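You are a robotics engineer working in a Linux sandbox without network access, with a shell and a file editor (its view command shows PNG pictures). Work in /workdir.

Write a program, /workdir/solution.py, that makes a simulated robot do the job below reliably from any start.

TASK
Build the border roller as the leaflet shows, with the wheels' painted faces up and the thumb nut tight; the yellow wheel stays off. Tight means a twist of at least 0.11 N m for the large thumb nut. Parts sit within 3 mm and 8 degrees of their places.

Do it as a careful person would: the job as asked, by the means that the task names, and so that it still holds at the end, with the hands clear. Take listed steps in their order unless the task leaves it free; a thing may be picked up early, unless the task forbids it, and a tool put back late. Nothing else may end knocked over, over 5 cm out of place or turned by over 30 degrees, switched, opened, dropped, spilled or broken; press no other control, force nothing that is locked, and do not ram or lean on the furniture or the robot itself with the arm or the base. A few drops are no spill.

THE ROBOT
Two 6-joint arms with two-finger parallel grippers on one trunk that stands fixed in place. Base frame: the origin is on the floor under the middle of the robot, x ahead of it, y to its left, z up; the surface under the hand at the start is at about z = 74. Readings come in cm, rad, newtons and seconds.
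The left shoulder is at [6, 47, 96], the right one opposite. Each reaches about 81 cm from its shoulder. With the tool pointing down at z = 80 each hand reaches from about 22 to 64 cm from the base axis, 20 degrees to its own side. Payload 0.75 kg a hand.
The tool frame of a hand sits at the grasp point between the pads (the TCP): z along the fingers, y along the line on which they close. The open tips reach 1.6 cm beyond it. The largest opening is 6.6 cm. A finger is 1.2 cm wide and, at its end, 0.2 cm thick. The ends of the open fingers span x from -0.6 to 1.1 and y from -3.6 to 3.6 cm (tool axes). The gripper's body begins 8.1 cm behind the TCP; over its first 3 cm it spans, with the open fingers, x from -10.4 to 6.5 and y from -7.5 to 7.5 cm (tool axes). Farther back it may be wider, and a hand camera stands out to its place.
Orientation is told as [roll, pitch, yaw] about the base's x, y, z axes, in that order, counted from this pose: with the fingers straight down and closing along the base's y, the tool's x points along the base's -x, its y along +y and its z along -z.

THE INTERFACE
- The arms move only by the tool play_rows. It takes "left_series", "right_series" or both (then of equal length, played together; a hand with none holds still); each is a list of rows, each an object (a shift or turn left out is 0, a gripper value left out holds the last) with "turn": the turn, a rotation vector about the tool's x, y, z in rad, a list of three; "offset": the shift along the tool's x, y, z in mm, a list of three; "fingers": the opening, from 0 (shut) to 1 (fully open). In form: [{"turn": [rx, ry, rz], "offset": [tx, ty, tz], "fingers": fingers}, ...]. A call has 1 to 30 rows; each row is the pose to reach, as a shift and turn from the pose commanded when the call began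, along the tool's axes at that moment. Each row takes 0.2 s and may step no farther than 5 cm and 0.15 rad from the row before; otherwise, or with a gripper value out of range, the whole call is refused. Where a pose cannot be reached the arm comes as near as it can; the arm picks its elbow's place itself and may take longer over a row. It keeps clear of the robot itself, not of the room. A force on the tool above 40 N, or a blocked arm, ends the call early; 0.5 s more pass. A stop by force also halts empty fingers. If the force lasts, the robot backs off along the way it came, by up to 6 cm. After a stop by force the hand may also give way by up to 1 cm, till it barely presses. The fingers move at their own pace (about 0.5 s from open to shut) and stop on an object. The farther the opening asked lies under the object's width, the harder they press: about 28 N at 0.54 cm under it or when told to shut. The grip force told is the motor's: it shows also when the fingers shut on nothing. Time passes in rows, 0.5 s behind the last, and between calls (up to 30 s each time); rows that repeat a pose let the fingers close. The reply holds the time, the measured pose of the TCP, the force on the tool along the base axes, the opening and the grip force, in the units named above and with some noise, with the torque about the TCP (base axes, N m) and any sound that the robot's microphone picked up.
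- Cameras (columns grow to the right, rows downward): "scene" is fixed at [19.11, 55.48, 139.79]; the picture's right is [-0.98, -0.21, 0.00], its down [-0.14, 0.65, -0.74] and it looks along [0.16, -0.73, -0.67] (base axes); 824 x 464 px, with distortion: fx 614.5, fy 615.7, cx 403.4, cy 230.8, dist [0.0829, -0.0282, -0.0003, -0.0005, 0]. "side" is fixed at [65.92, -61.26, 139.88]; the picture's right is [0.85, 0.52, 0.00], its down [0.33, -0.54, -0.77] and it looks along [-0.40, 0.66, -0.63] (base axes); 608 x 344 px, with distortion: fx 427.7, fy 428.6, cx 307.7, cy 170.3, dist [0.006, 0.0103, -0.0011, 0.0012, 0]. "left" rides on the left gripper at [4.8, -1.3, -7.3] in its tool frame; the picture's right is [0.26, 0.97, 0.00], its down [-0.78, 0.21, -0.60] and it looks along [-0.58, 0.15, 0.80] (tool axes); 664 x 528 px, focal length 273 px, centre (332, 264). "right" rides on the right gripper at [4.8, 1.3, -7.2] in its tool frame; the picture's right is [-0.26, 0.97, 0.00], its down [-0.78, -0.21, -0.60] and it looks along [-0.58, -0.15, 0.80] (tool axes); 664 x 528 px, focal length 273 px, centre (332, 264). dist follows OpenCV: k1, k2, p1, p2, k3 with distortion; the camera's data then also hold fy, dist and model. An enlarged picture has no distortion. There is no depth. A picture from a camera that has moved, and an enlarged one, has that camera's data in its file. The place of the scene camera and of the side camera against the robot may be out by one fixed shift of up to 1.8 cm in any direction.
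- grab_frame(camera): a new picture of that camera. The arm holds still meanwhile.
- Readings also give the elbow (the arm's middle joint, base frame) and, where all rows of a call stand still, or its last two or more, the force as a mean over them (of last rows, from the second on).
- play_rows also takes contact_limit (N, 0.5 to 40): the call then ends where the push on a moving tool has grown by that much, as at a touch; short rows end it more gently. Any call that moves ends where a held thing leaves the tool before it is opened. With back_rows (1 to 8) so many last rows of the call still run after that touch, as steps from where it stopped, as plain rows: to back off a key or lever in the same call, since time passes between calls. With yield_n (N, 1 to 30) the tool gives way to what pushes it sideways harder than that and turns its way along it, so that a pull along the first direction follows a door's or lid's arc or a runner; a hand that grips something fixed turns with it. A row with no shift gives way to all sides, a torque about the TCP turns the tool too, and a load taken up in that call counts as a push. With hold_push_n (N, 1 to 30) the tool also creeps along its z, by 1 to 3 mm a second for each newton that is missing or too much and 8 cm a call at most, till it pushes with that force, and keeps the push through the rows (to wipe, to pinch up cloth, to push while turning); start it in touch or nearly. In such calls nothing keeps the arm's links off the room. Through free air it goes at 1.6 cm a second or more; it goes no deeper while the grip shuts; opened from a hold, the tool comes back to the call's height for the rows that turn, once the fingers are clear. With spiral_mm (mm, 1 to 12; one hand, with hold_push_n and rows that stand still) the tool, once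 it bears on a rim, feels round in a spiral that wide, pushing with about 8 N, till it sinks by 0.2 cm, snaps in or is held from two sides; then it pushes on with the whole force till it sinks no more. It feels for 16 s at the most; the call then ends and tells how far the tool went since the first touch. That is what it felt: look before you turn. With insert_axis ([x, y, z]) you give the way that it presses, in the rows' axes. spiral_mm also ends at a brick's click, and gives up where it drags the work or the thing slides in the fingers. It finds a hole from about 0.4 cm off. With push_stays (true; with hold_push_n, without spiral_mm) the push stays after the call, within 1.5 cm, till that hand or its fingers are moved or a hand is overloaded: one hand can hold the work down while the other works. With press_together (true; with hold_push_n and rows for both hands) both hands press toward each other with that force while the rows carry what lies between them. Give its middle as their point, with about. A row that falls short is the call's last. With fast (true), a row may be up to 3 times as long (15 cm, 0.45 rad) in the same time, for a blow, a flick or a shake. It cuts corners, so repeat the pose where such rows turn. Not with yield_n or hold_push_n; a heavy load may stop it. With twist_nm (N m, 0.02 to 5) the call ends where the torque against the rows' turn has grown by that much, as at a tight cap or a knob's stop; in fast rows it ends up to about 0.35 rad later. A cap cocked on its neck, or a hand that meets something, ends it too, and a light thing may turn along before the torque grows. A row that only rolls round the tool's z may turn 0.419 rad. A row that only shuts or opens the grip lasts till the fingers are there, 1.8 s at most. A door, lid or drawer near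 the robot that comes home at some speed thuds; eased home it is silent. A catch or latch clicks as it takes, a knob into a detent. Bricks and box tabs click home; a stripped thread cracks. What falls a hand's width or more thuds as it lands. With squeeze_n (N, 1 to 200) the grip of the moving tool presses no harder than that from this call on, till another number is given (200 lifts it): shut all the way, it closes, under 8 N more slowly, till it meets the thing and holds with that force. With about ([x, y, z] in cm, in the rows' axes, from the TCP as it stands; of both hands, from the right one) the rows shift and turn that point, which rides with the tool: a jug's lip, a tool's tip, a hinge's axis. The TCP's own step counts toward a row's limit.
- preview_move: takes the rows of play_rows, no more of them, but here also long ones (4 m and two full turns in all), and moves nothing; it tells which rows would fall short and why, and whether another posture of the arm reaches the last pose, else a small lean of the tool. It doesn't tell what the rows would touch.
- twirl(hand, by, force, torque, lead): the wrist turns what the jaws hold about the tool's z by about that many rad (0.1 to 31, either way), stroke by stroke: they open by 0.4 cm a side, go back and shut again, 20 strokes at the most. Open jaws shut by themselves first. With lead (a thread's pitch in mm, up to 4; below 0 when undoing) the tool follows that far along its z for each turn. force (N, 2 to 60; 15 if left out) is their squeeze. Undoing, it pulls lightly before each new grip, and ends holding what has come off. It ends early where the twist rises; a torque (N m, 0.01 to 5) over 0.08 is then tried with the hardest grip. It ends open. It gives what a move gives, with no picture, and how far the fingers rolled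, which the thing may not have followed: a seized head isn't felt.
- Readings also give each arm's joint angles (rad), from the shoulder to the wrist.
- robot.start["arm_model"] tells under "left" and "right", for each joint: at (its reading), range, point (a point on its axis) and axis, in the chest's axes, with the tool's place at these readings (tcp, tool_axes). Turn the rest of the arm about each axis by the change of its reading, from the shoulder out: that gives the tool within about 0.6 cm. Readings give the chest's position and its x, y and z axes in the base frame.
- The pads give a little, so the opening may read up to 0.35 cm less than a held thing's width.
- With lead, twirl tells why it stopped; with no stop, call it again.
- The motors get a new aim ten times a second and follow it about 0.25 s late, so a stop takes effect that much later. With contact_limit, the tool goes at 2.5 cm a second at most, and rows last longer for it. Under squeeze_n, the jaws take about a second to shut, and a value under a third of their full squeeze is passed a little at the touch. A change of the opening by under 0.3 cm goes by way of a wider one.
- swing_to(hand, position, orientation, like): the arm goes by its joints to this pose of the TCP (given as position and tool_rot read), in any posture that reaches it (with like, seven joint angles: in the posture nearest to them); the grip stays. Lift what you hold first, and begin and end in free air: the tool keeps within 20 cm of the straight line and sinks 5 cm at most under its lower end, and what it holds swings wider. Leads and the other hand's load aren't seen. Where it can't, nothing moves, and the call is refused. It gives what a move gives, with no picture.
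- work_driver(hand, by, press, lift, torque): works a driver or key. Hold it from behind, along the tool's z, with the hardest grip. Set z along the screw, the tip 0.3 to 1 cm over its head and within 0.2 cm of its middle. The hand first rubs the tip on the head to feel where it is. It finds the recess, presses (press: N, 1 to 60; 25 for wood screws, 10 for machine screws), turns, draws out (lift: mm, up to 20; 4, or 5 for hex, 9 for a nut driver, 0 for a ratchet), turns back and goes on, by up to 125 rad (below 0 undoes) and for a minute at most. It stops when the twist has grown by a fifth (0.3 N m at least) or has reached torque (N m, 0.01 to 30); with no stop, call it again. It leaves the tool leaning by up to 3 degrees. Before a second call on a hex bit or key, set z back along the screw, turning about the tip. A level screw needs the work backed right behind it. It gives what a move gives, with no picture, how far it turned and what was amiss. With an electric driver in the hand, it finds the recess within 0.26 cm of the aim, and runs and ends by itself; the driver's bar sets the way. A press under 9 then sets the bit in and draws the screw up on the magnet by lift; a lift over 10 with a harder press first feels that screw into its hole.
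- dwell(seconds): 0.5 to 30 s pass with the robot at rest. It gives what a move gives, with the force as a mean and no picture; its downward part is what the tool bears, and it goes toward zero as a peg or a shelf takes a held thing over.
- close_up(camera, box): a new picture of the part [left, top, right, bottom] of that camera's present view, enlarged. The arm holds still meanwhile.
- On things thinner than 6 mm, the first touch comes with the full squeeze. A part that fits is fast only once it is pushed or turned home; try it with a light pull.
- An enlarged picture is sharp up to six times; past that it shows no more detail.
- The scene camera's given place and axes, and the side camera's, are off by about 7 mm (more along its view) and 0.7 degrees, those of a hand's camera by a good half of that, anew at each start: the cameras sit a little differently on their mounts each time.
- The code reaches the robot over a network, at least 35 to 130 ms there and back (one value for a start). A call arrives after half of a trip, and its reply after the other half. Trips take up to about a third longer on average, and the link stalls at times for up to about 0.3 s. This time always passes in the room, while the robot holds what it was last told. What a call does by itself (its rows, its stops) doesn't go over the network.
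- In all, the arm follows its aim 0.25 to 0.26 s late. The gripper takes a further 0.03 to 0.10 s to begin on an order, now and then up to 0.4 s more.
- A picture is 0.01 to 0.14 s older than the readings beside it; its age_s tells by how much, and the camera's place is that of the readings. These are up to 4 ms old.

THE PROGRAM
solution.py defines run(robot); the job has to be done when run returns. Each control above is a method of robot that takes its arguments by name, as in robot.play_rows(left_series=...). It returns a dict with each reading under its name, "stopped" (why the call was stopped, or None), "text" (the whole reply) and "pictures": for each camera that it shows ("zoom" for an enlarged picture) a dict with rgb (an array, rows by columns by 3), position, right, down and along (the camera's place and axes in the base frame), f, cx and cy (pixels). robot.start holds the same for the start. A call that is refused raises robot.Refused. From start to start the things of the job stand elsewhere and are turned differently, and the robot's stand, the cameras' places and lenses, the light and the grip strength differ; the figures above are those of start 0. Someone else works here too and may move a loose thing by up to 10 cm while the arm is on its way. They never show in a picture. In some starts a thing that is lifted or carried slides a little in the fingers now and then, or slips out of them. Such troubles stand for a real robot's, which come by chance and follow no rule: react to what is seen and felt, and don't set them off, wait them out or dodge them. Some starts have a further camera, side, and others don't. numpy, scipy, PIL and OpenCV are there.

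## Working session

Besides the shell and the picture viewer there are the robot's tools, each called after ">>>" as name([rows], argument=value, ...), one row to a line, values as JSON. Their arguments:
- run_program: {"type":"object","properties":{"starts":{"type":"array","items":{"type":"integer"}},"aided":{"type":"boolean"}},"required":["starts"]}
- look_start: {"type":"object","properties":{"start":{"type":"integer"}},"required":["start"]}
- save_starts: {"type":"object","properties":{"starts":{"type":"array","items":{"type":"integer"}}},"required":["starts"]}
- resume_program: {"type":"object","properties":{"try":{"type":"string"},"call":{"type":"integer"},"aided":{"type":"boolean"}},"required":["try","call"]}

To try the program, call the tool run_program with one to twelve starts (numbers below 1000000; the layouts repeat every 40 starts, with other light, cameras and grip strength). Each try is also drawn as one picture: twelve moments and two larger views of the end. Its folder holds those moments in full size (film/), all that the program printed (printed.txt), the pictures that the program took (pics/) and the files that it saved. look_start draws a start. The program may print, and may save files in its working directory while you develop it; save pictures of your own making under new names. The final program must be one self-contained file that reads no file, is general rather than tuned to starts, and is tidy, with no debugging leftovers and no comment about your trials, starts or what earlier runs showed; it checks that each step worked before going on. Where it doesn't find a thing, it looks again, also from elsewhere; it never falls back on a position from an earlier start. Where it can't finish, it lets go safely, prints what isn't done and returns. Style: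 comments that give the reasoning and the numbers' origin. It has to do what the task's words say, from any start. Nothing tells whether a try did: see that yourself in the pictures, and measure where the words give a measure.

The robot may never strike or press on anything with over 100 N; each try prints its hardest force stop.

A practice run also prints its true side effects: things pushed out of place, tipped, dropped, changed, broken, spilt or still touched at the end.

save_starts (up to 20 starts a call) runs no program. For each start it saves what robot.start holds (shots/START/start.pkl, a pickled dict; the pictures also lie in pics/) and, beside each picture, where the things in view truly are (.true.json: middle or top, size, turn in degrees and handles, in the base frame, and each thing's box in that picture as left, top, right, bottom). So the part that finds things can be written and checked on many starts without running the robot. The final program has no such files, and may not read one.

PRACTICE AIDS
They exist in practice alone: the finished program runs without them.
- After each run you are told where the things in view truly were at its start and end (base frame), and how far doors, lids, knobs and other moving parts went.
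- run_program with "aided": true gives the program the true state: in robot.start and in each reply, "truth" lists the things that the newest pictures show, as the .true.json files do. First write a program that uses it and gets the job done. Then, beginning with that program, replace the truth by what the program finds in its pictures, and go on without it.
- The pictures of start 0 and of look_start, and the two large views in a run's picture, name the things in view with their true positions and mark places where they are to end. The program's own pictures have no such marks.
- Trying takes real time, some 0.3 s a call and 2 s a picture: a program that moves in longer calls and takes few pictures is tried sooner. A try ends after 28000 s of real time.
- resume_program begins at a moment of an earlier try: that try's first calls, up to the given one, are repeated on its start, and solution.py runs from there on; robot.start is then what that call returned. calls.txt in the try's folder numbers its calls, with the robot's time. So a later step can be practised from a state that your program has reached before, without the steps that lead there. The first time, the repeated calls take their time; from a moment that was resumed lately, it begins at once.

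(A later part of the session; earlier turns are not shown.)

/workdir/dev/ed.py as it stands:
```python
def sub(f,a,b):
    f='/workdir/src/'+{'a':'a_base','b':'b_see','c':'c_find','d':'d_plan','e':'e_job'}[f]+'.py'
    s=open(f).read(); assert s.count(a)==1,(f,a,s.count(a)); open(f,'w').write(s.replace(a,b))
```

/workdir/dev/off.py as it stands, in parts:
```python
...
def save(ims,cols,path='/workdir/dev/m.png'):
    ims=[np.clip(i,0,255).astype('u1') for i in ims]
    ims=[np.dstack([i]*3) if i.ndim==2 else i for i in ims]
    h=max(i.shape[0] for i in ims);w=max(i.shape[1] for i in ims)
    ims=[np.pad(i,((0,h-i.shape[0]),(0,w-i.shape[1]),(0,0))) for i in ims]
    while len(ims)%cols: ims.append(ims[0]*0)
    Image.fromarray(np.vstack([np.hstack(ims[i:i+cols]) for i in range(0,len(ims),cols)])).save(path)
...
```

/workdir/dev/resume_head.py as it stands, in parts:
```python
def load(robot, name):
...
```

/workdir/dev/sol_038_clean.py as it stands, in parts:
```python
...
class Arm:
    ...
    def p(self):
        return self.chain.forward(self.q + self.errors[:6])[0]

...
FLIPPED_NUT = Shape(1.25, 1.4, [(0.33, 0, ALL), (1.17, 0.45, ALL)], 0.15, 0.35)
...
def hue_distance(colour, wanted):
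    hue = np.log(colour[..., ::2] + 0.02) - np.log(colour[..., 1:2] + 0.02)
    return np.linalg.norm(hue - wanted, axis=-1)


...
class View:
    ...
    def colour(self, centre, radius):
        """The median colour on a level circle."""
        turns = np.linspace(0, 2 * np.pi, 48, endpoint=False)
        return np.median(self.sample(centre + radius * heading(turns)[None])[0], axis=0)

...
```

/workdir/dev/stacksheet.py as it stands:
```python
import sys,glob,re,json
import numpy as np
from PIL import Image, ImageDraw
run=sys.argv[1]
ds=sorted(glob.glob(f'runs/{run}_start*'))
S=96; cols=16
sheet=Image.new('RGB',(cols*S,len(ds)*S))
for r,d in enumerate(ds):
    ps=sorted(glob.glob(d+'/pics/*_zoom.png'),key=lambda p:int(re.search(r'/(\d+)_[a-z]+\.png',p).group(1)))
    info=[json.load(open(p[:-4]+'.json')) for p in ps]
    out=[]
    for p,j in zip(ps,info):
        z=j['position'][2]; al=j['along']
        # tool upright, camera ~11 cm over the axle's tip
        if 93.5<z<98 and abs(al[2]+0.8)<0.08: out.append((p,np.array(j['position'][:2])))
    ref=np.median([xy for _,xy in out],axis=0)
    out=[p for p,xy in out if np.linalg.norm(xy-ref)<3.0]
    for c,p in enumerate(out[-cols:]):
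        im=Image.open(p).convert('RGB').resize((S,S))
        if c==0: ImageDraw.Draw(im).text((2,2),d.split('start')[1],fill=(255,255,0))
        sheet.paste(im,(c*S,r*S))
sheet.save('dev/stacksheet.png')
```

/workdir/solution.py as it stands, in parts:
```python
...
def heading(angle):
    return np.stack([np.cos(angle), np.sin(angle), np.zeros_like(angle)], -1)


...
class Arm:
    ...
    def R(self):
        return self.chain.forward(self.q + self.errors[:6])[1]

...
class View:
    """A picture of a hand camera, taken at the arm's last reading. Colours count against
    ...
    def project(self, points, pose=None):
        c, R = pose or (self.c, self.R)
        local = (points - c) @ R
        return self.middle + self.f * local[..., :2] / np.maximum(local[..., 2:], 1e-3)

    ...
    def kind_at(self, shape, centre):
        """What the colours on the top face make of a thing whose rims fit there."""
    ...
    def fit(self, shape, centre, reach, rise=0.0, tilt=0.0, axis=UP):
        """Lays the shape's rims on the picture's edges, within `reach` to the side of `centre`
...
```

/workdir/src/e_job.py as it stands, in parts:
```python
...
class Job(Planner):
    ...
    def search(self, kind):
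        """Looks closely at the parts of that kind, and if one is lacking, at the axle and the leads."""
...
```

View /workdir/dev/stacksheet.png

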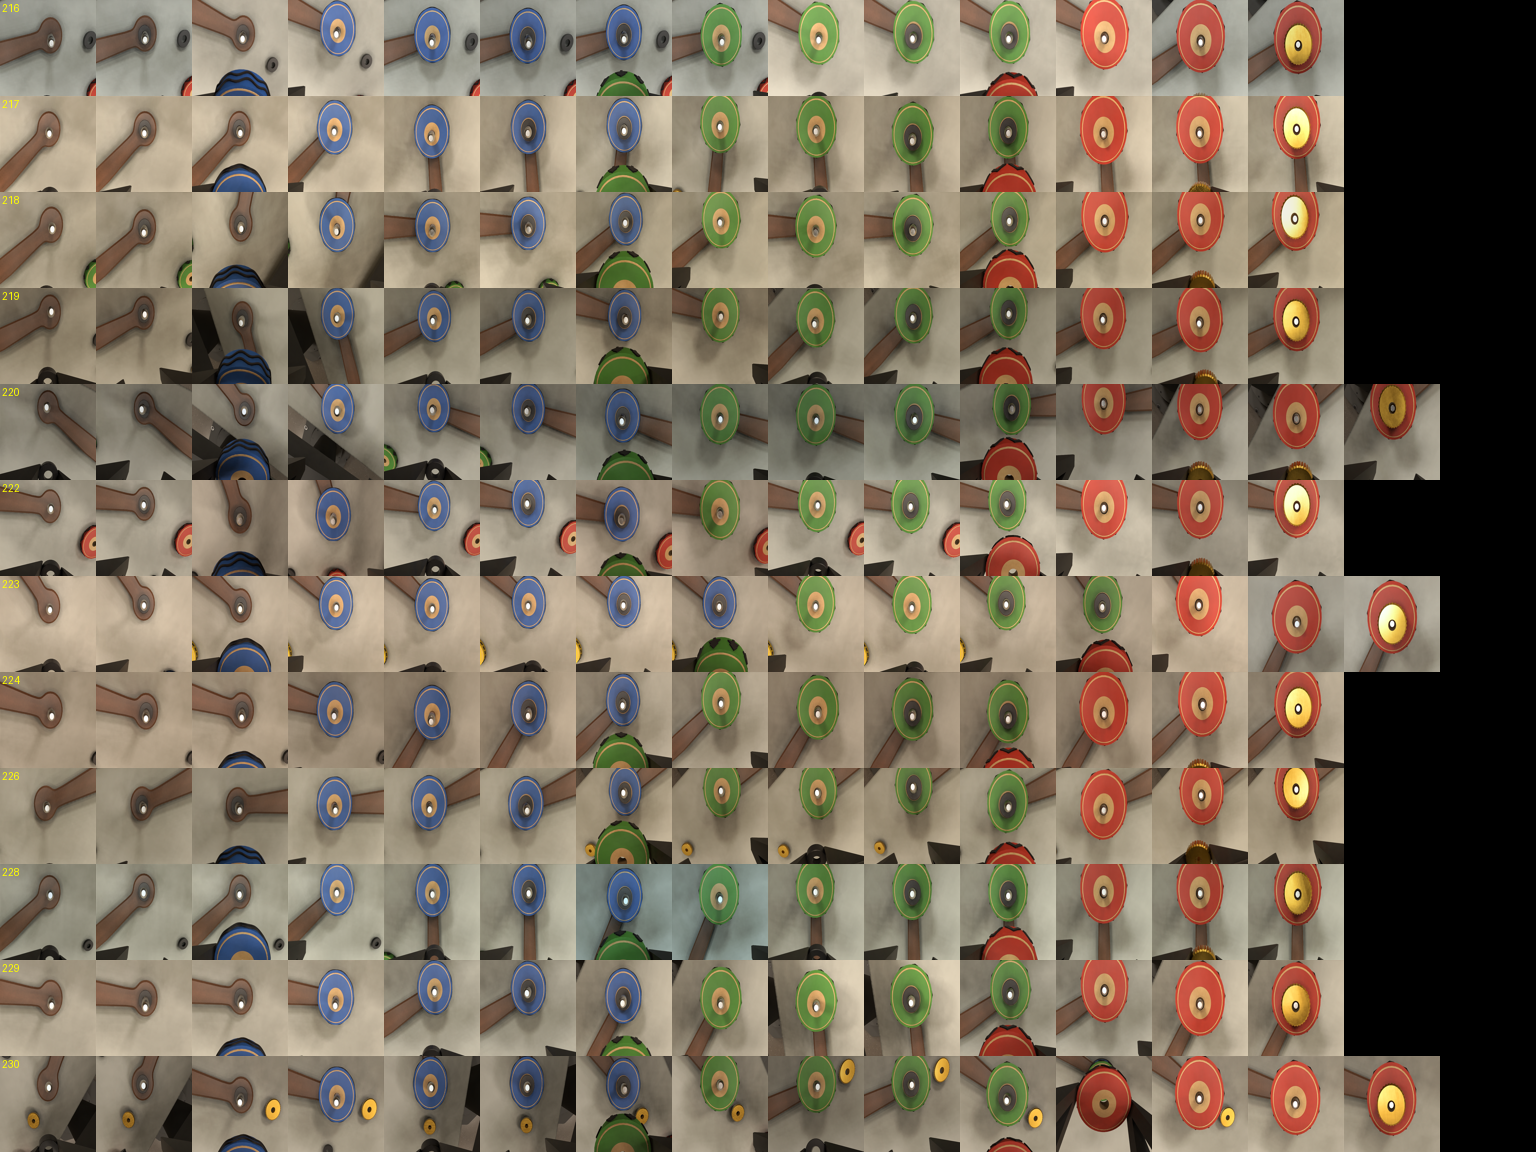

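```bash
cd /workdir; cp dev/stacksheet.png dev/stacksheet039.png; for d in runs/038_start* runs/039_start* runs/040_start*; do grep -H "Looking\|Giving\|While\|Not done" $d/printed.txt | sed 's/runs.//; s/.printed.txt//; s/(stopped in row.*held thing left.*/SLIP/'; done
```

```text
038_start200:Looking again: the spacer part is not where or as it was.
038_start201:Looking again: the nut part is not where or as it was.
038_start203:Looking again: the left arm did not arrive SLIP
038_start210:Looking again: the spacer part is not where or as it was.
038_start213:Looking again: the right arm did not arrive SLIP
038_start214:Looking again: the spacer part is not where or as it was.
039_start216:Looking again: the left arm did not arrive SLIP
039_start222:Looking again: the handle is not where it was.
039_start224:Looking again: the right arm did not arrive SLIP
039_start226:Looking again: the spacer part is not where or as it was.
039_start229:Looking again: the spacer part is not where or as it was.
040_start232:Looking again: the nut part is not where or as it was.
040_start232:Looking again: the left arm did not arrive SLIP
040_start232:Looking again: the nut part is not where or as it was.
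040_start237:Looking again: the left arm did not arrive SLIP
040_start267:Looking again: the left arm did not arrive SLIP
```

```bash
cd /workdir; python3 dev/stacksheet.py 038; cp dev/stacksheet.png dev/s38.png; python3 dev/stacksheet.py 040; cp dev/stacksheet.png dev/s40.png
python3 - <<'E'
from PIL import Image
a,b=Image.open('dev/s38.png'),Image.open('dev/s40.png')
s=Image.new('RGB',(a.width,a.height+b.height)); s.paste(a,(0,0)); s.paste(b,(0,a.height))
s.resize((a.width*2//3,s.height*2//3)).save('dev/s3840.png')
E
cat > dev/setbacksheet.py <<'E'
import glob,re,sys
from PIL import Image, ImageDraw
tiles=[]
for d in ['038_start200','038_start201','038_start210','038_start214','039_start222','039_start226','039_start229','040_start232']:
    ps=sorted(glob.glob(f'runs/{d}/pics/*.png'),key=lambda p:int(re.search(r'/(\d+)_[a-z]+\.png',p).group(1)))
    calls=[l.split() for l in open(f'runs/{d}/calls.txt')]
    calls=[c for c in calls if c[0].isdigit()]
    names=[c[3] for c in calls]
    pic_calls=[i for i,n in enumerate(names) if n in('close_up','grab_frame')]
    ps=[p for p in ps if not p.split('/')[-1].startswith('000')]
    assert len(ps)==len(pic_calls),(d,len(ps),len(pic_calls))
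    for k,i in enumerate(pic_calls[:-3]):
        if names[i]=='close_up' and all(names[j]=='grab_frame' for j in pic_calls[k+1:k+4]) and 'swing_to' in names[i+1:i+4]:
            im=Image.open(ps[k]).convert('RGB').resize((280,280))
            ImageDraw.Draw(im).text((3,3),f"{d} {ps[k].split('/')[-1]} t={calls[i][1]}",fill=(255,255,0)); tiles.append(im)
cols=5
s=Image.new('RGB',(cols*280,((len(tiles)+cols-1)//cols)*280))
for i,t in enumerate(tiles): s.paste(t,((i%cols)*280,(i//cols)*280))
s.save('dev/setbacks.png'); print(len(tiles))
E
python3 dev/setbacksheet.py
```

```text
9
```

View /workdir/dev/s3840.png

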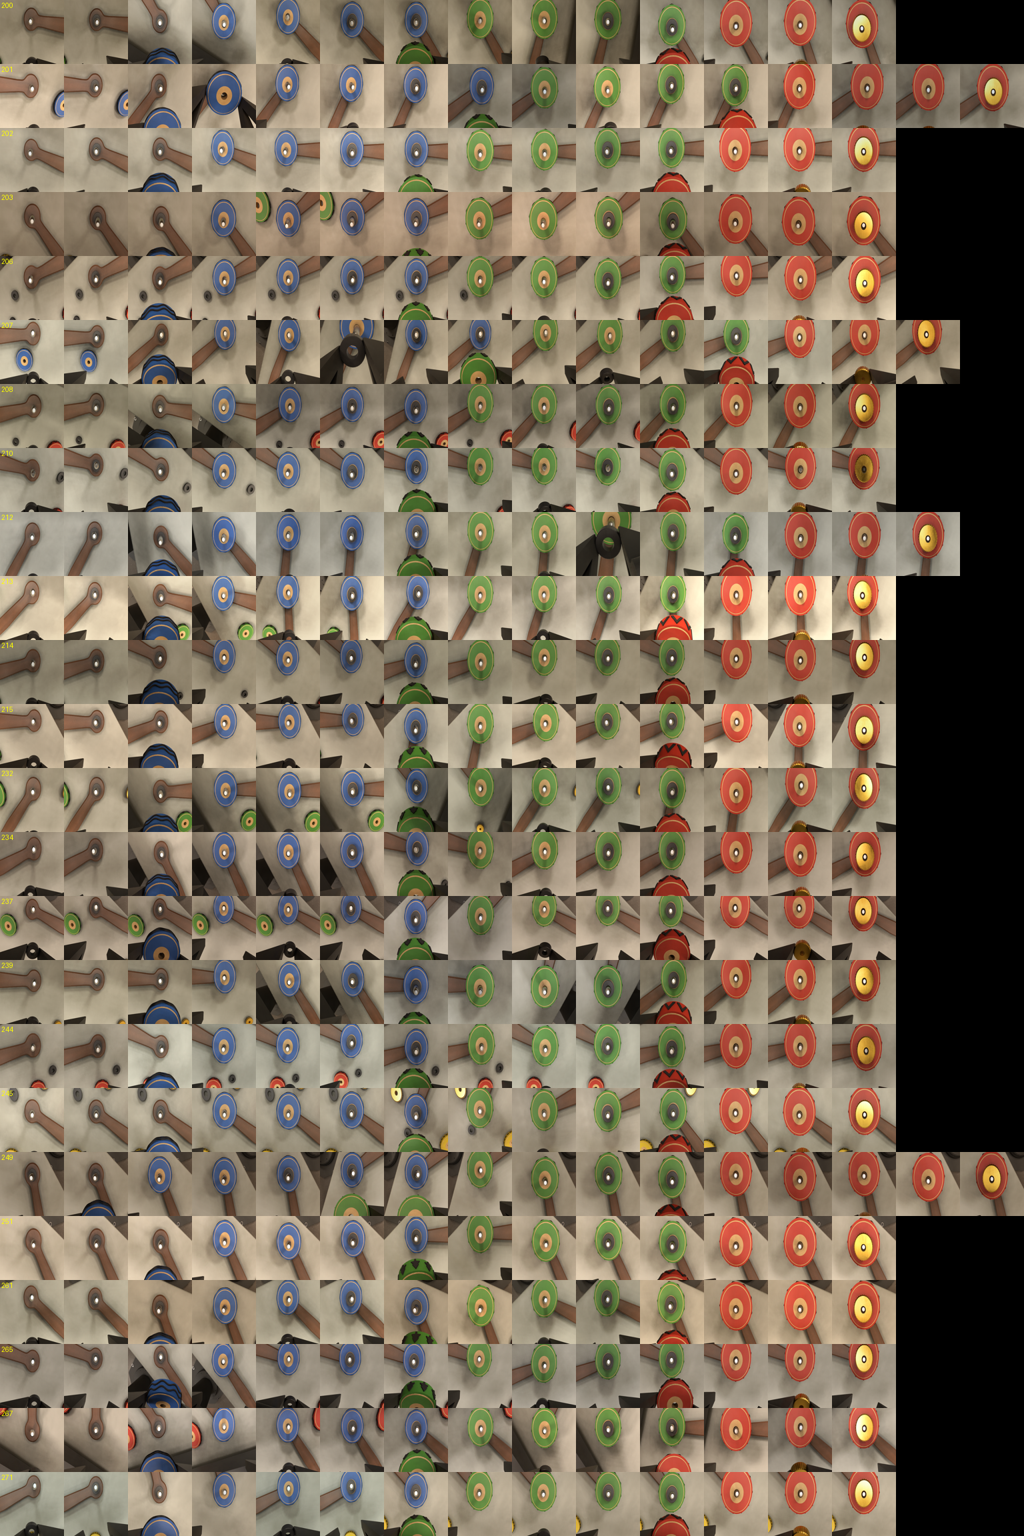

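View /workdir/dev/setbacks.png

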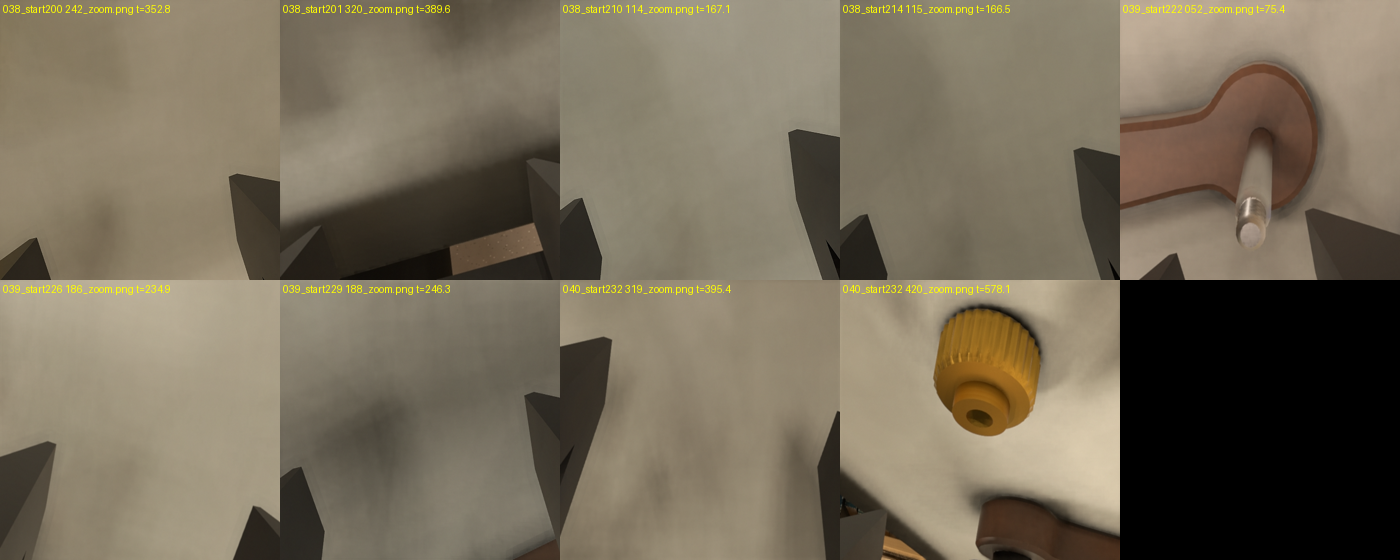

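```bash
cd /workdir; python3 - <<'E'
import glob,re
from PIL import Image, ImageDraw
def seq(d,lo,hi):
    ps=sorted(glob.glob(f'runs/{d}/pics/*_zoom.png'),key=lambda p:int(re.search(r'/(\d+)_[a-z]+\.png',p).group(1)))
    return [p for p in ps if lo<=int(re.search(r'/(\d+)_[a-z]+\.png',p).group(1))<=hi]
ps=seq('039_start222',0,110)+seq('040_start232',318,520)
cols=7;S=200
s=Image.new('RGB',(cols*S,((len(ps)+cols-1)//cols)*S))
for i,p in enumerate(ps):
    im=Image.open(p).convert('RGB').resize((S,S)); ImageDraw.Draw(im).text((3,3),p.split('start')[1].replace('/pics/',' '),fill=(255,255,0)); s.paste(im,((i%cols)*S,(i//cols)*S))
s.save('dev/two.png'); print(len(ps))
E
ls dev | head -100 | tr '\n' ' '
```

```text
23
a.txt arm0.py b.txt build.sh cal.pkl ed.py ex.py exp2.py exp3.py exp4.py exp5.py exp6.py exp7.py exp8.py exp9.py final.sh fit1.py gstat.py kin.py lastsheet.png lastsheet.py leaf0.png leaf1.png m.png m2.png m_scene0.png m_scene1.png mont.py off.py pic.py plans.pkl pnp.pkl pnp.py pp.py probe2.py probe3.py probe4.py rect.py resume_head.py run1.py run2.py run3.py s38.png s3840.png s40.png setbacks.png setbacksheet.py sol_025.py sol_027.py sol_030.py sol_032_clean.py sol_038_clean.py src_032 src_038 stacksheet.png stacksheet.py stacksheet039.png sum.sh sv3.png sv35.png t1.py t10.py t11.py t12.py t13.py t14.py t14a.txt t14b.txt t14m.py t15.py t16.py t17.py t18.py t19.py t2.py t20.py t21.py t22.py t23.py t24.py t25.py t26.py t27.py t28.py t29.py t3.py t30.py t31.py t32.py t33.py t34.py t35.py t36.py t37.py t4.py t5.py t6.py t7.py t8.py t9.py 
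```

View /workdir/dev/two.png

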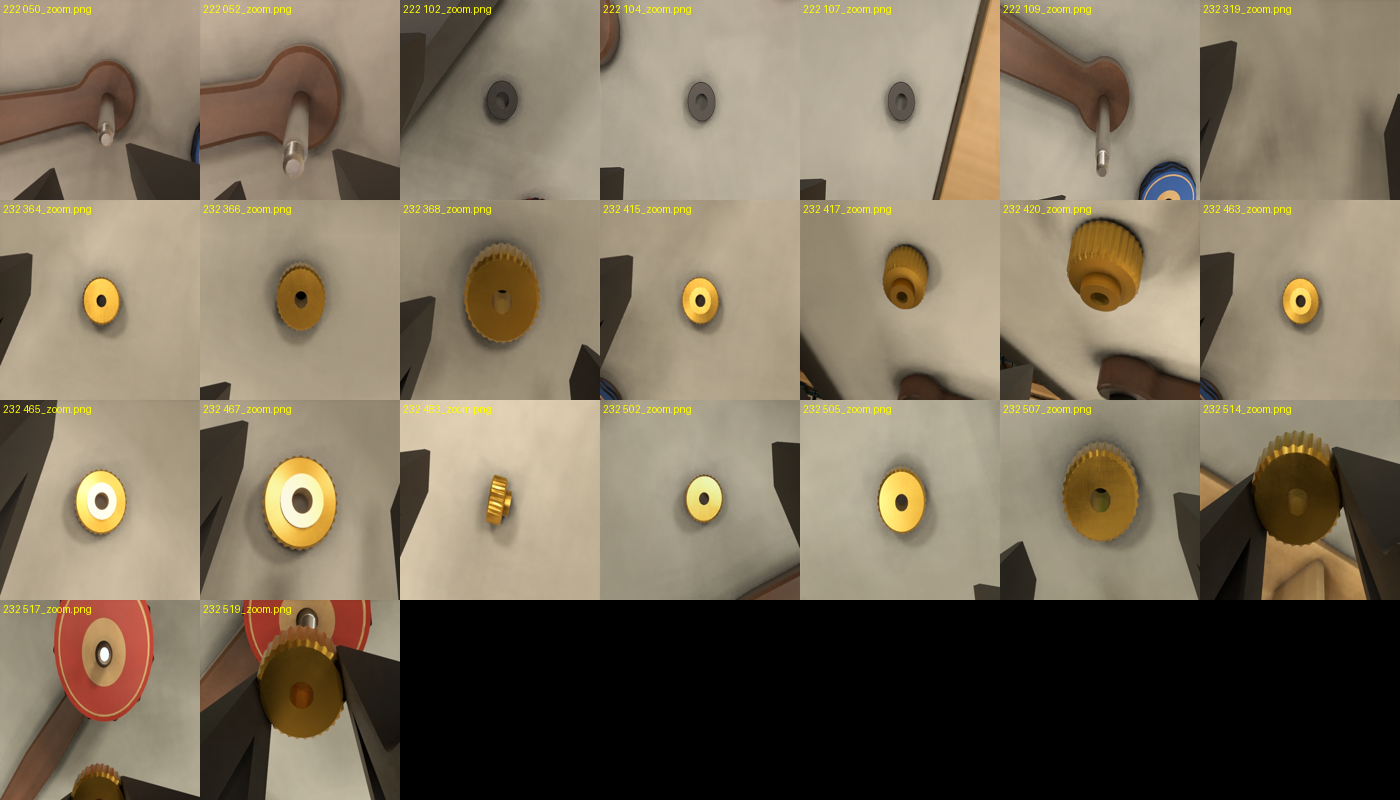

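```bash
cd /workdir; cat > dev/t40.py <<'E'
import sys,json,glob,re
import numpy as np, cv2
from PIL import Image
sys.path.insert(0,'/workdir')
import solution as S
class FakeArm:
    def __init__(s,j,mat):
        s.q=None; s.c=np.array(j['position']); s.R=np.array([j['right'],j['down'],j['along']]).T; s.mat_colour=mat
    def camera_pose(s,q,errors=None): return s.c,s.R
def view(p):
    j=json.load(open(p[:-4]+'.json')); j['rgb']=np.array(Image.open(p).convert('RGB'))
    mat=np.median(j['rgb'].reshape(-1,3),axis=0)
    return S.View(j,FakeArm(j,mat))
def centre(v,h):
    H,W=v.raw.shape[:2]
    d=v.R@np.r_[(np.array([W/2,H/2])-v.middle)/v.f,1]
    return v.c+d*(S.TABLE+h-v.c[2])/d[2]
def draw(v,shape,c,name):
    im=v.raw.copy()
    for r,dep,_ in shape.rims:
        for u in v.project(c+r*S.heading(np.linspace(0,6.28,60))-dep*S.UP): cv2.circle(im,(int(u[0]),int(u[1])),1,(0,255,0),-1)
    return cv2.resize(im,(420,420))
if __name__=='__main__':
    out=[]
    for p,shape,h in (('runs/039_start222/pics/050_zoom.png',S.HEAD,1.8),('runs/039_start222/pics/052_zoom.png',S.HEAD,1.8),('runs/040_start232/pics/417_zoom.png',S.FLIPPED_NUT,1.4),('runs/040_start232/pics/420_zoom.png',S.FLIPPED_NUT,1.4)):
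        v=view(p); best=None
        for dh in (-2,-1.5,-1,-0.5,0,0.5,1,1.5,2):
            c,_,m=v.fit(shape,centre(v,h+dh),0.8)
            extra=v.fit(S.COLLAR,c,0.05)[2] if shape is not S.HEAD else 0
            print(p[-22:],dh,np.round(c,2),round(m,2),round(extra,2), v.kind_at(shape,c) if shape is not S.HEAD else '')
            if best is None or m>best[0]: best=(m,c)
        out.append(draw(v,shape,best[1],p))
    Image.fromarray(np.hstack(out)).save('dev/two.png')
E
python3 dev/t40.py
```

```text
t222/pics/050_zoom.png -2 [38.61 -0.21 73.8 ] 0.55 0 
t222/pics/050_zoom.png -1.5 [38.74 -0.1  74.3 ] 0.48 0 
t222/pics/050_zoom.png -1 [ 3.87e+01 -4.00e-02  7.48e+01] 0.51 0 
t222/pics/050_zoom.png -0.5 [ 3.86e+01 -1.00e-02  7.53e+01] 0.58 0 
t222/pics/050_zoom.png 0 [3.855e+01 4.000e-02 7.580e+01] 0.58 0 
t222/pics/050_zoom.png 0.5 [38.56  0.16 76.3 ] 0.53 0 
t222/pics/050_zoom.png 1 [38.49  0.24 76.8 ] 0.46 0 
t222/pics/050_zoom.png 1.5 [3.86e+01 4.00e-02 7.73e+01] 0.42 0 
t222/pics/050_zoom.png 2 [3.861e+01 5.000e-02 7.780e+01] 0.44 0 
t222/pics/052_zoom.png -2 [38.63 -0.31 73.8 ] 0.47 0 
t222/pics/052_zoom.png -1.5 [3.895e+01 5.000e-02 7.430e+01] 0.39 0 
t222/pics/052_zoom.png -1 [38.63 -0.3  74.8 ] 0.45 0 
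t222/pics/052_zoom.png -0.5 [38.65 -0.27 75.3 ] 0.42 0 
t222/pics/052_zoom.png 0 [ 3.86e+01 -4.00e-02  7.58e+01] 0.57 0 
t222/pics/052_zoom.png 0.5 [ 3.86e+01 -4.00e-02  7.63e+01] 0.48 0 
t222/pics/052_zoom.png 1 [ 3.863e+01 -5.000e-02  7.680e+01] 0.48 0 
t222/pics/052_zoom.png 1.5 [3.862e+01 4.000e-02 7.730e+01] 0.45 0 
t222/pics/052_zoom.png 2 [38.65  0.11 77.8 ] 0.45 0 
t232/pics/417_zoom.png -2 [26.06  5.48 73.4 ] 0.34 0.16 nut
t232/pics/417_zoom.png -1.5 [26.3   6.09 73.9 ] 0.34 0.26 nut
t232/pics/417_zoom.png -1 [26.52  6.67 74.4 ] 0.3 0.29 nut
t232/pics/417_zoom.png -0.5 [26.8  7.3 74.9] 0.33 0.32 nut
t232/pics/417_zoom.png 0 [27.11  7.87 75.4 ] 0.39 0.4 nut
t232/pics/417_zoom.png 0.5 [27.4   8.39 75.9 ] 0.56 0.58 nut
t232/pics/417_zoom.png 1 [27.66  8.95 76.4 ] 0.73 0.72 nut
t232/pics/417_zoom.png 1.5 [27.91  9.53 76.9 ] 0.65 0.65 nut
t232/pics/417_zoom.png 2 [28.22 10.15 77.4 ] 0.64 0.57 nut
t232/pics/420_zoom.png -2 [25.69  4.11 73.4 ] 0.41 0.18 nut
t232/pics/420_zoom.png -1.5 [26.12  4.97 73.9 ] 0.42 0.15 nut
t232/pics/420_zoom.png -1 [26.49  5.95 74.4 ] 0.4 0.11 nut
t232/pics/420_zoom.png -0.5 [26.52  6.38 74.9 ] 0.39 0.02 None
t232/pics/420_zoom.png 0 [27.02  7.4  75.4 ] 0.42 0.01 None
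t232/pics/420_zoom.png 0.5 [27.61  8.86 75.9 ] 0.52 0.52 nut
t232/pics/420_zoom.png 1 [28.04  9.81 76.4 ] 0.58 0.49 None
t232/pics/420_zoom.png 1.5 [28.46 10.78 76.9 ] 0.37 0.22 None
t232/pics/420_zoom.png 2 [28.77 11.81 77.4 ] 0.29 0.21 None
```

View /workdir/dev/two.png

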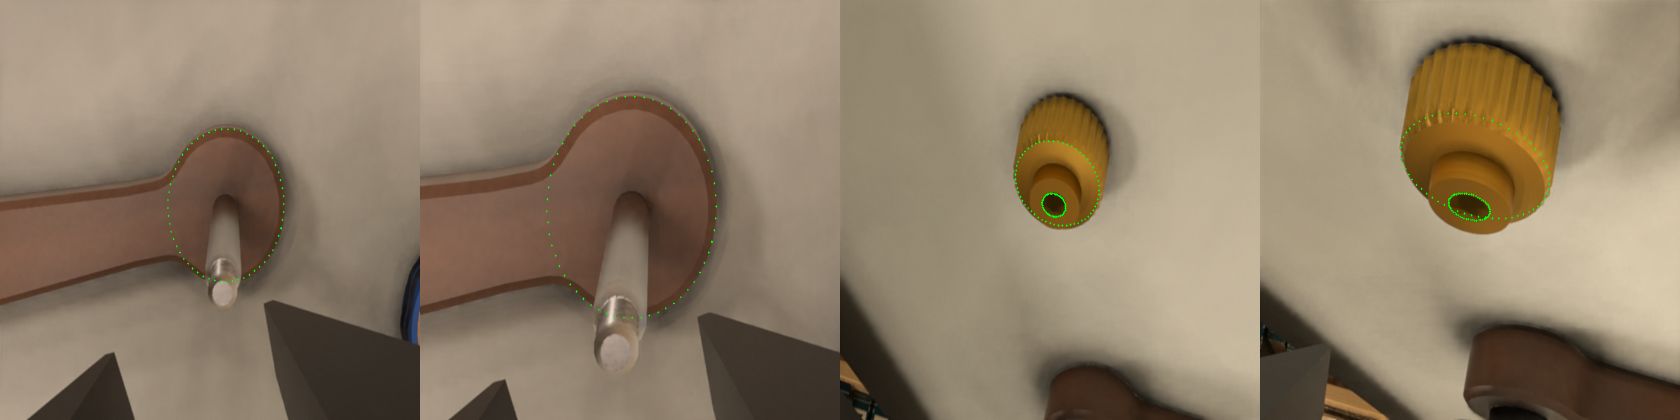

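```bash
cd /workdir; cat > dev/t41.py <<'E'
import sys; sys.path.insert(0,'dev')
from t40 import *
for p,dh in (('417',1.0),('420',1.0),('420',0.75),('420',0.5),('465',0),('467',0)):
    v=view(f'runs/040_start232/pics/{p}_zoom.png')
    c,_,m=v.fit(S.FLIPPED_NUT,centre(v,1.4+dh),0.8)
    for r in (0.52,0.75):
        col=v.colour(c,r); hue=np.log(col[::2]+.02)-np.log(col[1]+.02)
        print(p,dh,round(m,2),r,np.round(col,2),np.round(hue,2),round(float(S.hue_distance(col,S.BRASS)),2))
for p in ('366','368','507'):
    v=view(f'runs/040_start232/pics/{p}_zoom.png')
    c,_,m=v.fit(S.NUT,centre(v,1.4),0.8)
    col=v.colour(c,.75); hue=np.log(col[::2]+.02)-np.log(col[1]+.02)
    print('upright',p,round(m,2),np.round(col,2),np.round(hue,2),round(float(S.hue_distance(col,S.BRASS)),2))
E
python3 dev/t41.py
```

```text
417 1.0 0.73 0.52 [0.8  0.58 0.19] [ 0.32 -1.03] 0.21
417 1.0 0.73 0.75 [0.73 0.52 0.16] [ 0.32 -1.1 ] 0.28
420 1.0 0.58 0.52 [0.75 0.54 0.2 ] [ 0.31 -0.94] 0.14
420 1.0 0.58 0.75 [0.93 0.81 0.68] [ 0.13 -0.16] 0.69
420 0.75 0.65 0.52 [0.74 0.54 0.2 ] [ 0.31 -0.95] 0.15
420 0.75 0.65 0.75 [0.9  0.79 0.67] [ 0.13 -0.15] 0.7
420 0.5 0.52 0.52 [0.75 0.54 0.2 ] [ 0.32 -0.94] 0.15
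420 0.5 0.52 0.75 [0.82 0.61 0.27] [ 0.3  -0.77] 0.13
465 0 0.72 0.52 [1.7 1.7 1.7] [0. 0.] 0.87
465 0 0.72 0.75 [1.39 1.33 0.8 ] [ 0.04 -0.5 ] 0.39
467 0 0.56 0.52 [1.79 1.79 1.79] [0. 0.] 0.87
467 0 0.56 0.75 [1.57 1.44 0.99] [ 0.08 -0.38] 0.49
upright 366 0.67 [0.81 0.6  0.21] [ 0.29 -1.01] 0.19
upright 368 0.66 [0.76 0.55 0.16] [ 0.3  -1.17] 0.33
upright 507 0.53 [0.86 0.65 0.24] [ 0.26 -0.97] 0.13
```

```bash
cd /workdir; cat dev/final.sh dev/build.sh dev/ed.py; grep -n "0.75)" src/*.py; grep -n "def find_work" -A12 src/e_job.py; ls runs/037_start195; grep -h -i "work" runs/03[3-7]_start*/dev.txt | head -5
```

```text
#!/bin/bash
# final.sh : clean build
cd /workdir; cat src/[a-e]_*.py | grep -v '#DEV' > solution.py; python3 -c "import ast;ast.parse(open('solution.py').read())"; python3 -m pyflakes solution.py 2>/dev/null
#!/bin/bash
# build.sh RUNFILE : dev build
cd /workdir; cat src/a_base.py src/b_see.py src/c_find.py src/d_plan.py src/e_job.py $@ > solution.py; python3 -c "import ast;ast.parse(open('solution.py').read())"
def sub(f,a,b):
    f='/workdir/src/'+{'a':'a_base','b':'b_see','c':'c_find','d':'d_plan','e':'e_job'}[f]+'.py'
    s=open(f).read(); assert s.count(a)==1,(f,a,s.count(a)); open(f,'w').write(s.replace(a,b))
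src/b_see.py:81:        face = self.colour(centre, 0.75)
src/c_find.py:151:def stands_out(kind, colour, ground, darkness=0.75):
src/c_find.py:217:    brown = ((hue_distance(plan, BROWN) < 0.19) & (plan.mean(2) < 0.75)).astype(np.float32)
src/d_plan.py:390:        for share in (0.25, 0.5, 0.75):
186:    def find_work(self, view, reach):
187-        """Finds the handle by the widest face that shows from above: the last wheel's, or
188-        else the handle's head."""
189-        count = self.built // 2 * 2
190-        expected = at(self.handle.p, stack_height(count))
191-        centre, _, match = view.fit(STACKED_WHEEL if count else HEAD, expected, reach)
192-        say("  work", 10 * (centre - expected)[:2], round(match, 2)) #DEV
193-        if match < 0.42:
194-            raise Setback("the handle is not where it was")
195-        self.handle.p = at(centre, AXLE.height)
196-
197-    def look_down(self, arm, R):
198-        """A view straight down the axle, with the tool upright at the yaw of R."""
calls.txt
dev.txt
film
film.png
log.pkl
pics
printed.txt
solution.py
survey1.pkl
survey2.pkl
survey3.pkl
survey4.pkl
[80]   work [-0.22 -0.22] 0.56
[82]   work [0.31 0.41] 0.56
[329]   work [1.34 2.56] 0.72
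[368]   work [ 0.72 -0.64] 0.71
[409]   work [-0.01 -0.43] 0.84
```

```bash
cd /workdir; python3 - <<'E'
import glob,re,numpy as np
head=[];wheel=[]
for f in sorted(glob.glob('runs/03[0-7]_start*/dev.txt')+glob.glob('runs/02[5-9]_start*/dev.txt')):
    ms=[(float(l.split()[-1]),l.strip()) for l in open(f) if '  work ' in l]
    for m,l in ms:
        head.append((m,f,l))
a=np.array([h[0] for h in head]); print(len(a)); print(np.histogram(a,bins=[0,.2,.3,.35,.4,.42,.45,.48,.5,.55,.6,.7,.8,1]))
for h in sorted(head)[:16]: print(h)
E
```

```text
457
(array([  0,   0,   0,   0,   0,   0,   2,   0,  20,  80,  41, 130, 184]), array([0.  , 0.2 , 0.3 , 0.35, 0.4 , 0.42, 0.45, 0.48, 0.5 , 0.55, 0.6 ,
       0.7 , 0.8 , 1.  ]))
(0.46, 'runs/025_start18/dev.txt', '[72]   work [0.72 0.26] 0.46')
(0.47, 'runs/025_start19/dev.txt', '[70]   work [2.22 3.71] 0.47')
(0.5, 'runs/036_start22/dev.txt', '[81]   work [4.03 1.73] 0.5')
(0.5, 'runs/036_start34/dev.txt', '[208]   work [4.11 1.23] 0.5')
(0.51, 'runs/036_start34/dev.txt', '[340]   work [2.63 1.91] 0.51')
(0.51, 'runs/037_start171/dev.txt', '[82]   work [0.89 3.29] 0.51')
(0.51, 'runs/037_start191/dev.txt', '[82]   work [-0.06  4.65] 0.51')
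(0.52, 'runs/027_start40/dev.txt', '[77]   work [-0.02  0.42] 0.52')
(0.52, 'runs/030_start71/dev.txt', '[75]   work [-1.16  2.49] 0.52')
(0.52, 'runs/030_start76/dev.txt', '[71]   work [ 0.33 -0.06] 0.52')
(0.53, 'runs/027_start67/dev.txt', '[79]   work [-2.03 -0.69] 0.53')
(0.53, 'runs/036_start19/dev.txt', '[79]   work [ 3.56 -0.82] 0.53')
(0.53, 'runs/037_start181/dev.txt', '[79]   work [2.72 2.93] 0.53')
(0.53, 'runs/037_start191/dev.txt', '[84]   work [0.15 0.59] 0.53')
(0.53, 'runs/037_start196/dev.txt', '[78]   work [0.42 0.05] 0.53')
(0.54, 'runs/025_start19/dev.txt', '[71]   work [-0.6   0.21] 0.54')
```

```bash
cd /workdir/dev; python3 - <<'E'
from ed import sub
sub('b',"        face = self.colour(centre, 0.75)\n","        face = self.colour(centre, 0.5 if shape is FLIPPED_NUT else 0.75)    # between hole and rim\n")
E
cd ..; dev/final.sh; diff solution.py dev/sol_038_clean.py; cp solution.py dev/sol_041_clean.py; md5sum solution.py; python3 dev/t40.py | grep 420_zoom
```

```text
394c394
<         face = self.colour(centre, 0.5 if shape is FLIPPED_NUT else 0.75)    # between hole and rim
---
>         face = self.colour(centre, 0.75)
c8078fa3dd59af79916fcf0d99488b0e  solution.py
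t232/pics/420_zoom.png -2 [25.69  4.11 73.4 ] 0.41 0.18 nut
t232/pics/420_zoom.png -1.5 [26.12  4.97 73.9 ] 0.42 0.15 nut
t232/pics/420_zoom.png -1 [26.49  5.95 74.4 ] 0.4 0.11 nut
t232/pics/420_zoom.png -0.5 [26.52  6.38 74.9 ] 0.39 0.02 nut
t232/pics/420_zoom.png 0 [27.02  7.4  75.4 ] 0.42 0.01 nut
t232/pics/420_zoom.png 0.5 [27.61  8.86 75.9 ] 0.52 0.52 nut
t232/pics/420_zoom.png 1 [28.04  9.81 76.4 ] 0.58 0.49 nut
t232/pics/420_zoom.png 1.5 [28.46 10.78 76.9 ] 0.37 0.22 nut
t232/pics/420_zoom.png 2 [28.77 11.81 77.4 ] 0.29 0.21 nut
```

```bash
cd /workdir; cat > dev/t42.py <<'E'
import sys; sys.path.insert(0,'dev')
from t40 import *
# every saved close-up in which an upside-down nut fits: old and new colour test
n=0
for d in ['040_start232','037_start195']+[p.split('/')[-1] for p in glob.glob('runs/036_start*')]:
    for p in sorted(glob.glob(f'runs/{d}/pics/*_zoom.png')):
        v=view(p)
        if v.R[2,2]>-0.2: continue
        im=v.rgb[v.rgb.shape[0]//2-60:v.rgb.shape[0]//2+60, v.rgb.shape[1]//2-60:v.rgb.shape[1]//2+60]
        if (S.hue_distance(im,S.BRASS)<0.5).mean()<0.05 and (im.min(2)>1.3).mean()<0.05: continue
        fits=[v.fit(S.FLIPPED_NUT,centre(v,1.4+dh),0.6) for dh in (-0.5,0,0.5,1)]
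        c,_,m=max(fits,key=lambda f:f[2])
        if m>0.45 and v.fit(S.COLLAR,c,0.05)[2]>0.4:
            print(p[5:],round(m,2),v.kind_at(S.NUT,c),v.kind_at(S.FLIPPED_NUT,c),np.round(v.colour(c,0.5),2))
E
timeout 550 python3 dev/t42.py
```

```text
040_start232/pics/242_zoom.png 0.57 None None [0.54 0.28 0.17]
040_start232/pics/415_zoom.png 0.85 nut nut [1.5  1.41 0.76]
040_start232/pics/463_zoom.png 0.85 nut nut [1.54 1.43 0.79]
040_start232/pics/465_zoom.png 0.89 nut nut [1.7 1.7 1.7]
040_start232/pics/467_zoom.png 0.86 nut nut [1.79 1.79 1.79]
037_start195/pics/394_zoom.png 0.59 nut nut [1.02 0.88 0.37]
037_start195/pics/446_zoom.png 0.9 nut nut [1.54 1.58 1.06]
037_start195/pics/448_zoom.png 0.92 nut nut [1.44 1.57 1.32]
037_start195/pics/450_zoom.png 0.89 nut nut [1.57 1.57 1.16]
036_start4/pics/630_zoom.png 0.88 nut nut [1.56 1.66 1.29]
036_start4/pics/632_zoom.png 0.9 nut nut [1.57 1.51 0.91]
036_start4/pics/634_zoom.png 0.88 nut nut [1.73 1.63 0.94]
036_start34/pics/737_zoom.png 0.79 nut nut [1.39 1.26 0.67]
036_start34/pics/739_zoom.png 0.8 nut nut [1.15 0.92 0.36]
036_start34/pics/741_zoom.png 0.83 nut nut [1.29 1.02 0.41]
036_start28/pics/617_zoom.png 0.88 nut nut [1.38 1.38 1.11]
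036_start28/pics/665_zoom.png 0.88 nut nut [1.39 1.39 1.14]
036_start28/pics/668_zoom.png 0.86 nut nut [1.35 1.11 0.47]
036_start28/pics/670_zoom.png 0.83 nut nut [1.3  1.04 0.42]
036_start19/pics/619_zoom.png 0.86 nut nut [1.47 1.47 1.27]
036_start19/pics/621_zoom.png 0.88 nut nut [1.53 1.53 1.52]
036_start19/pics/623_zoom.png 0.86 nut nut [1.68 1.67 1.63]
```

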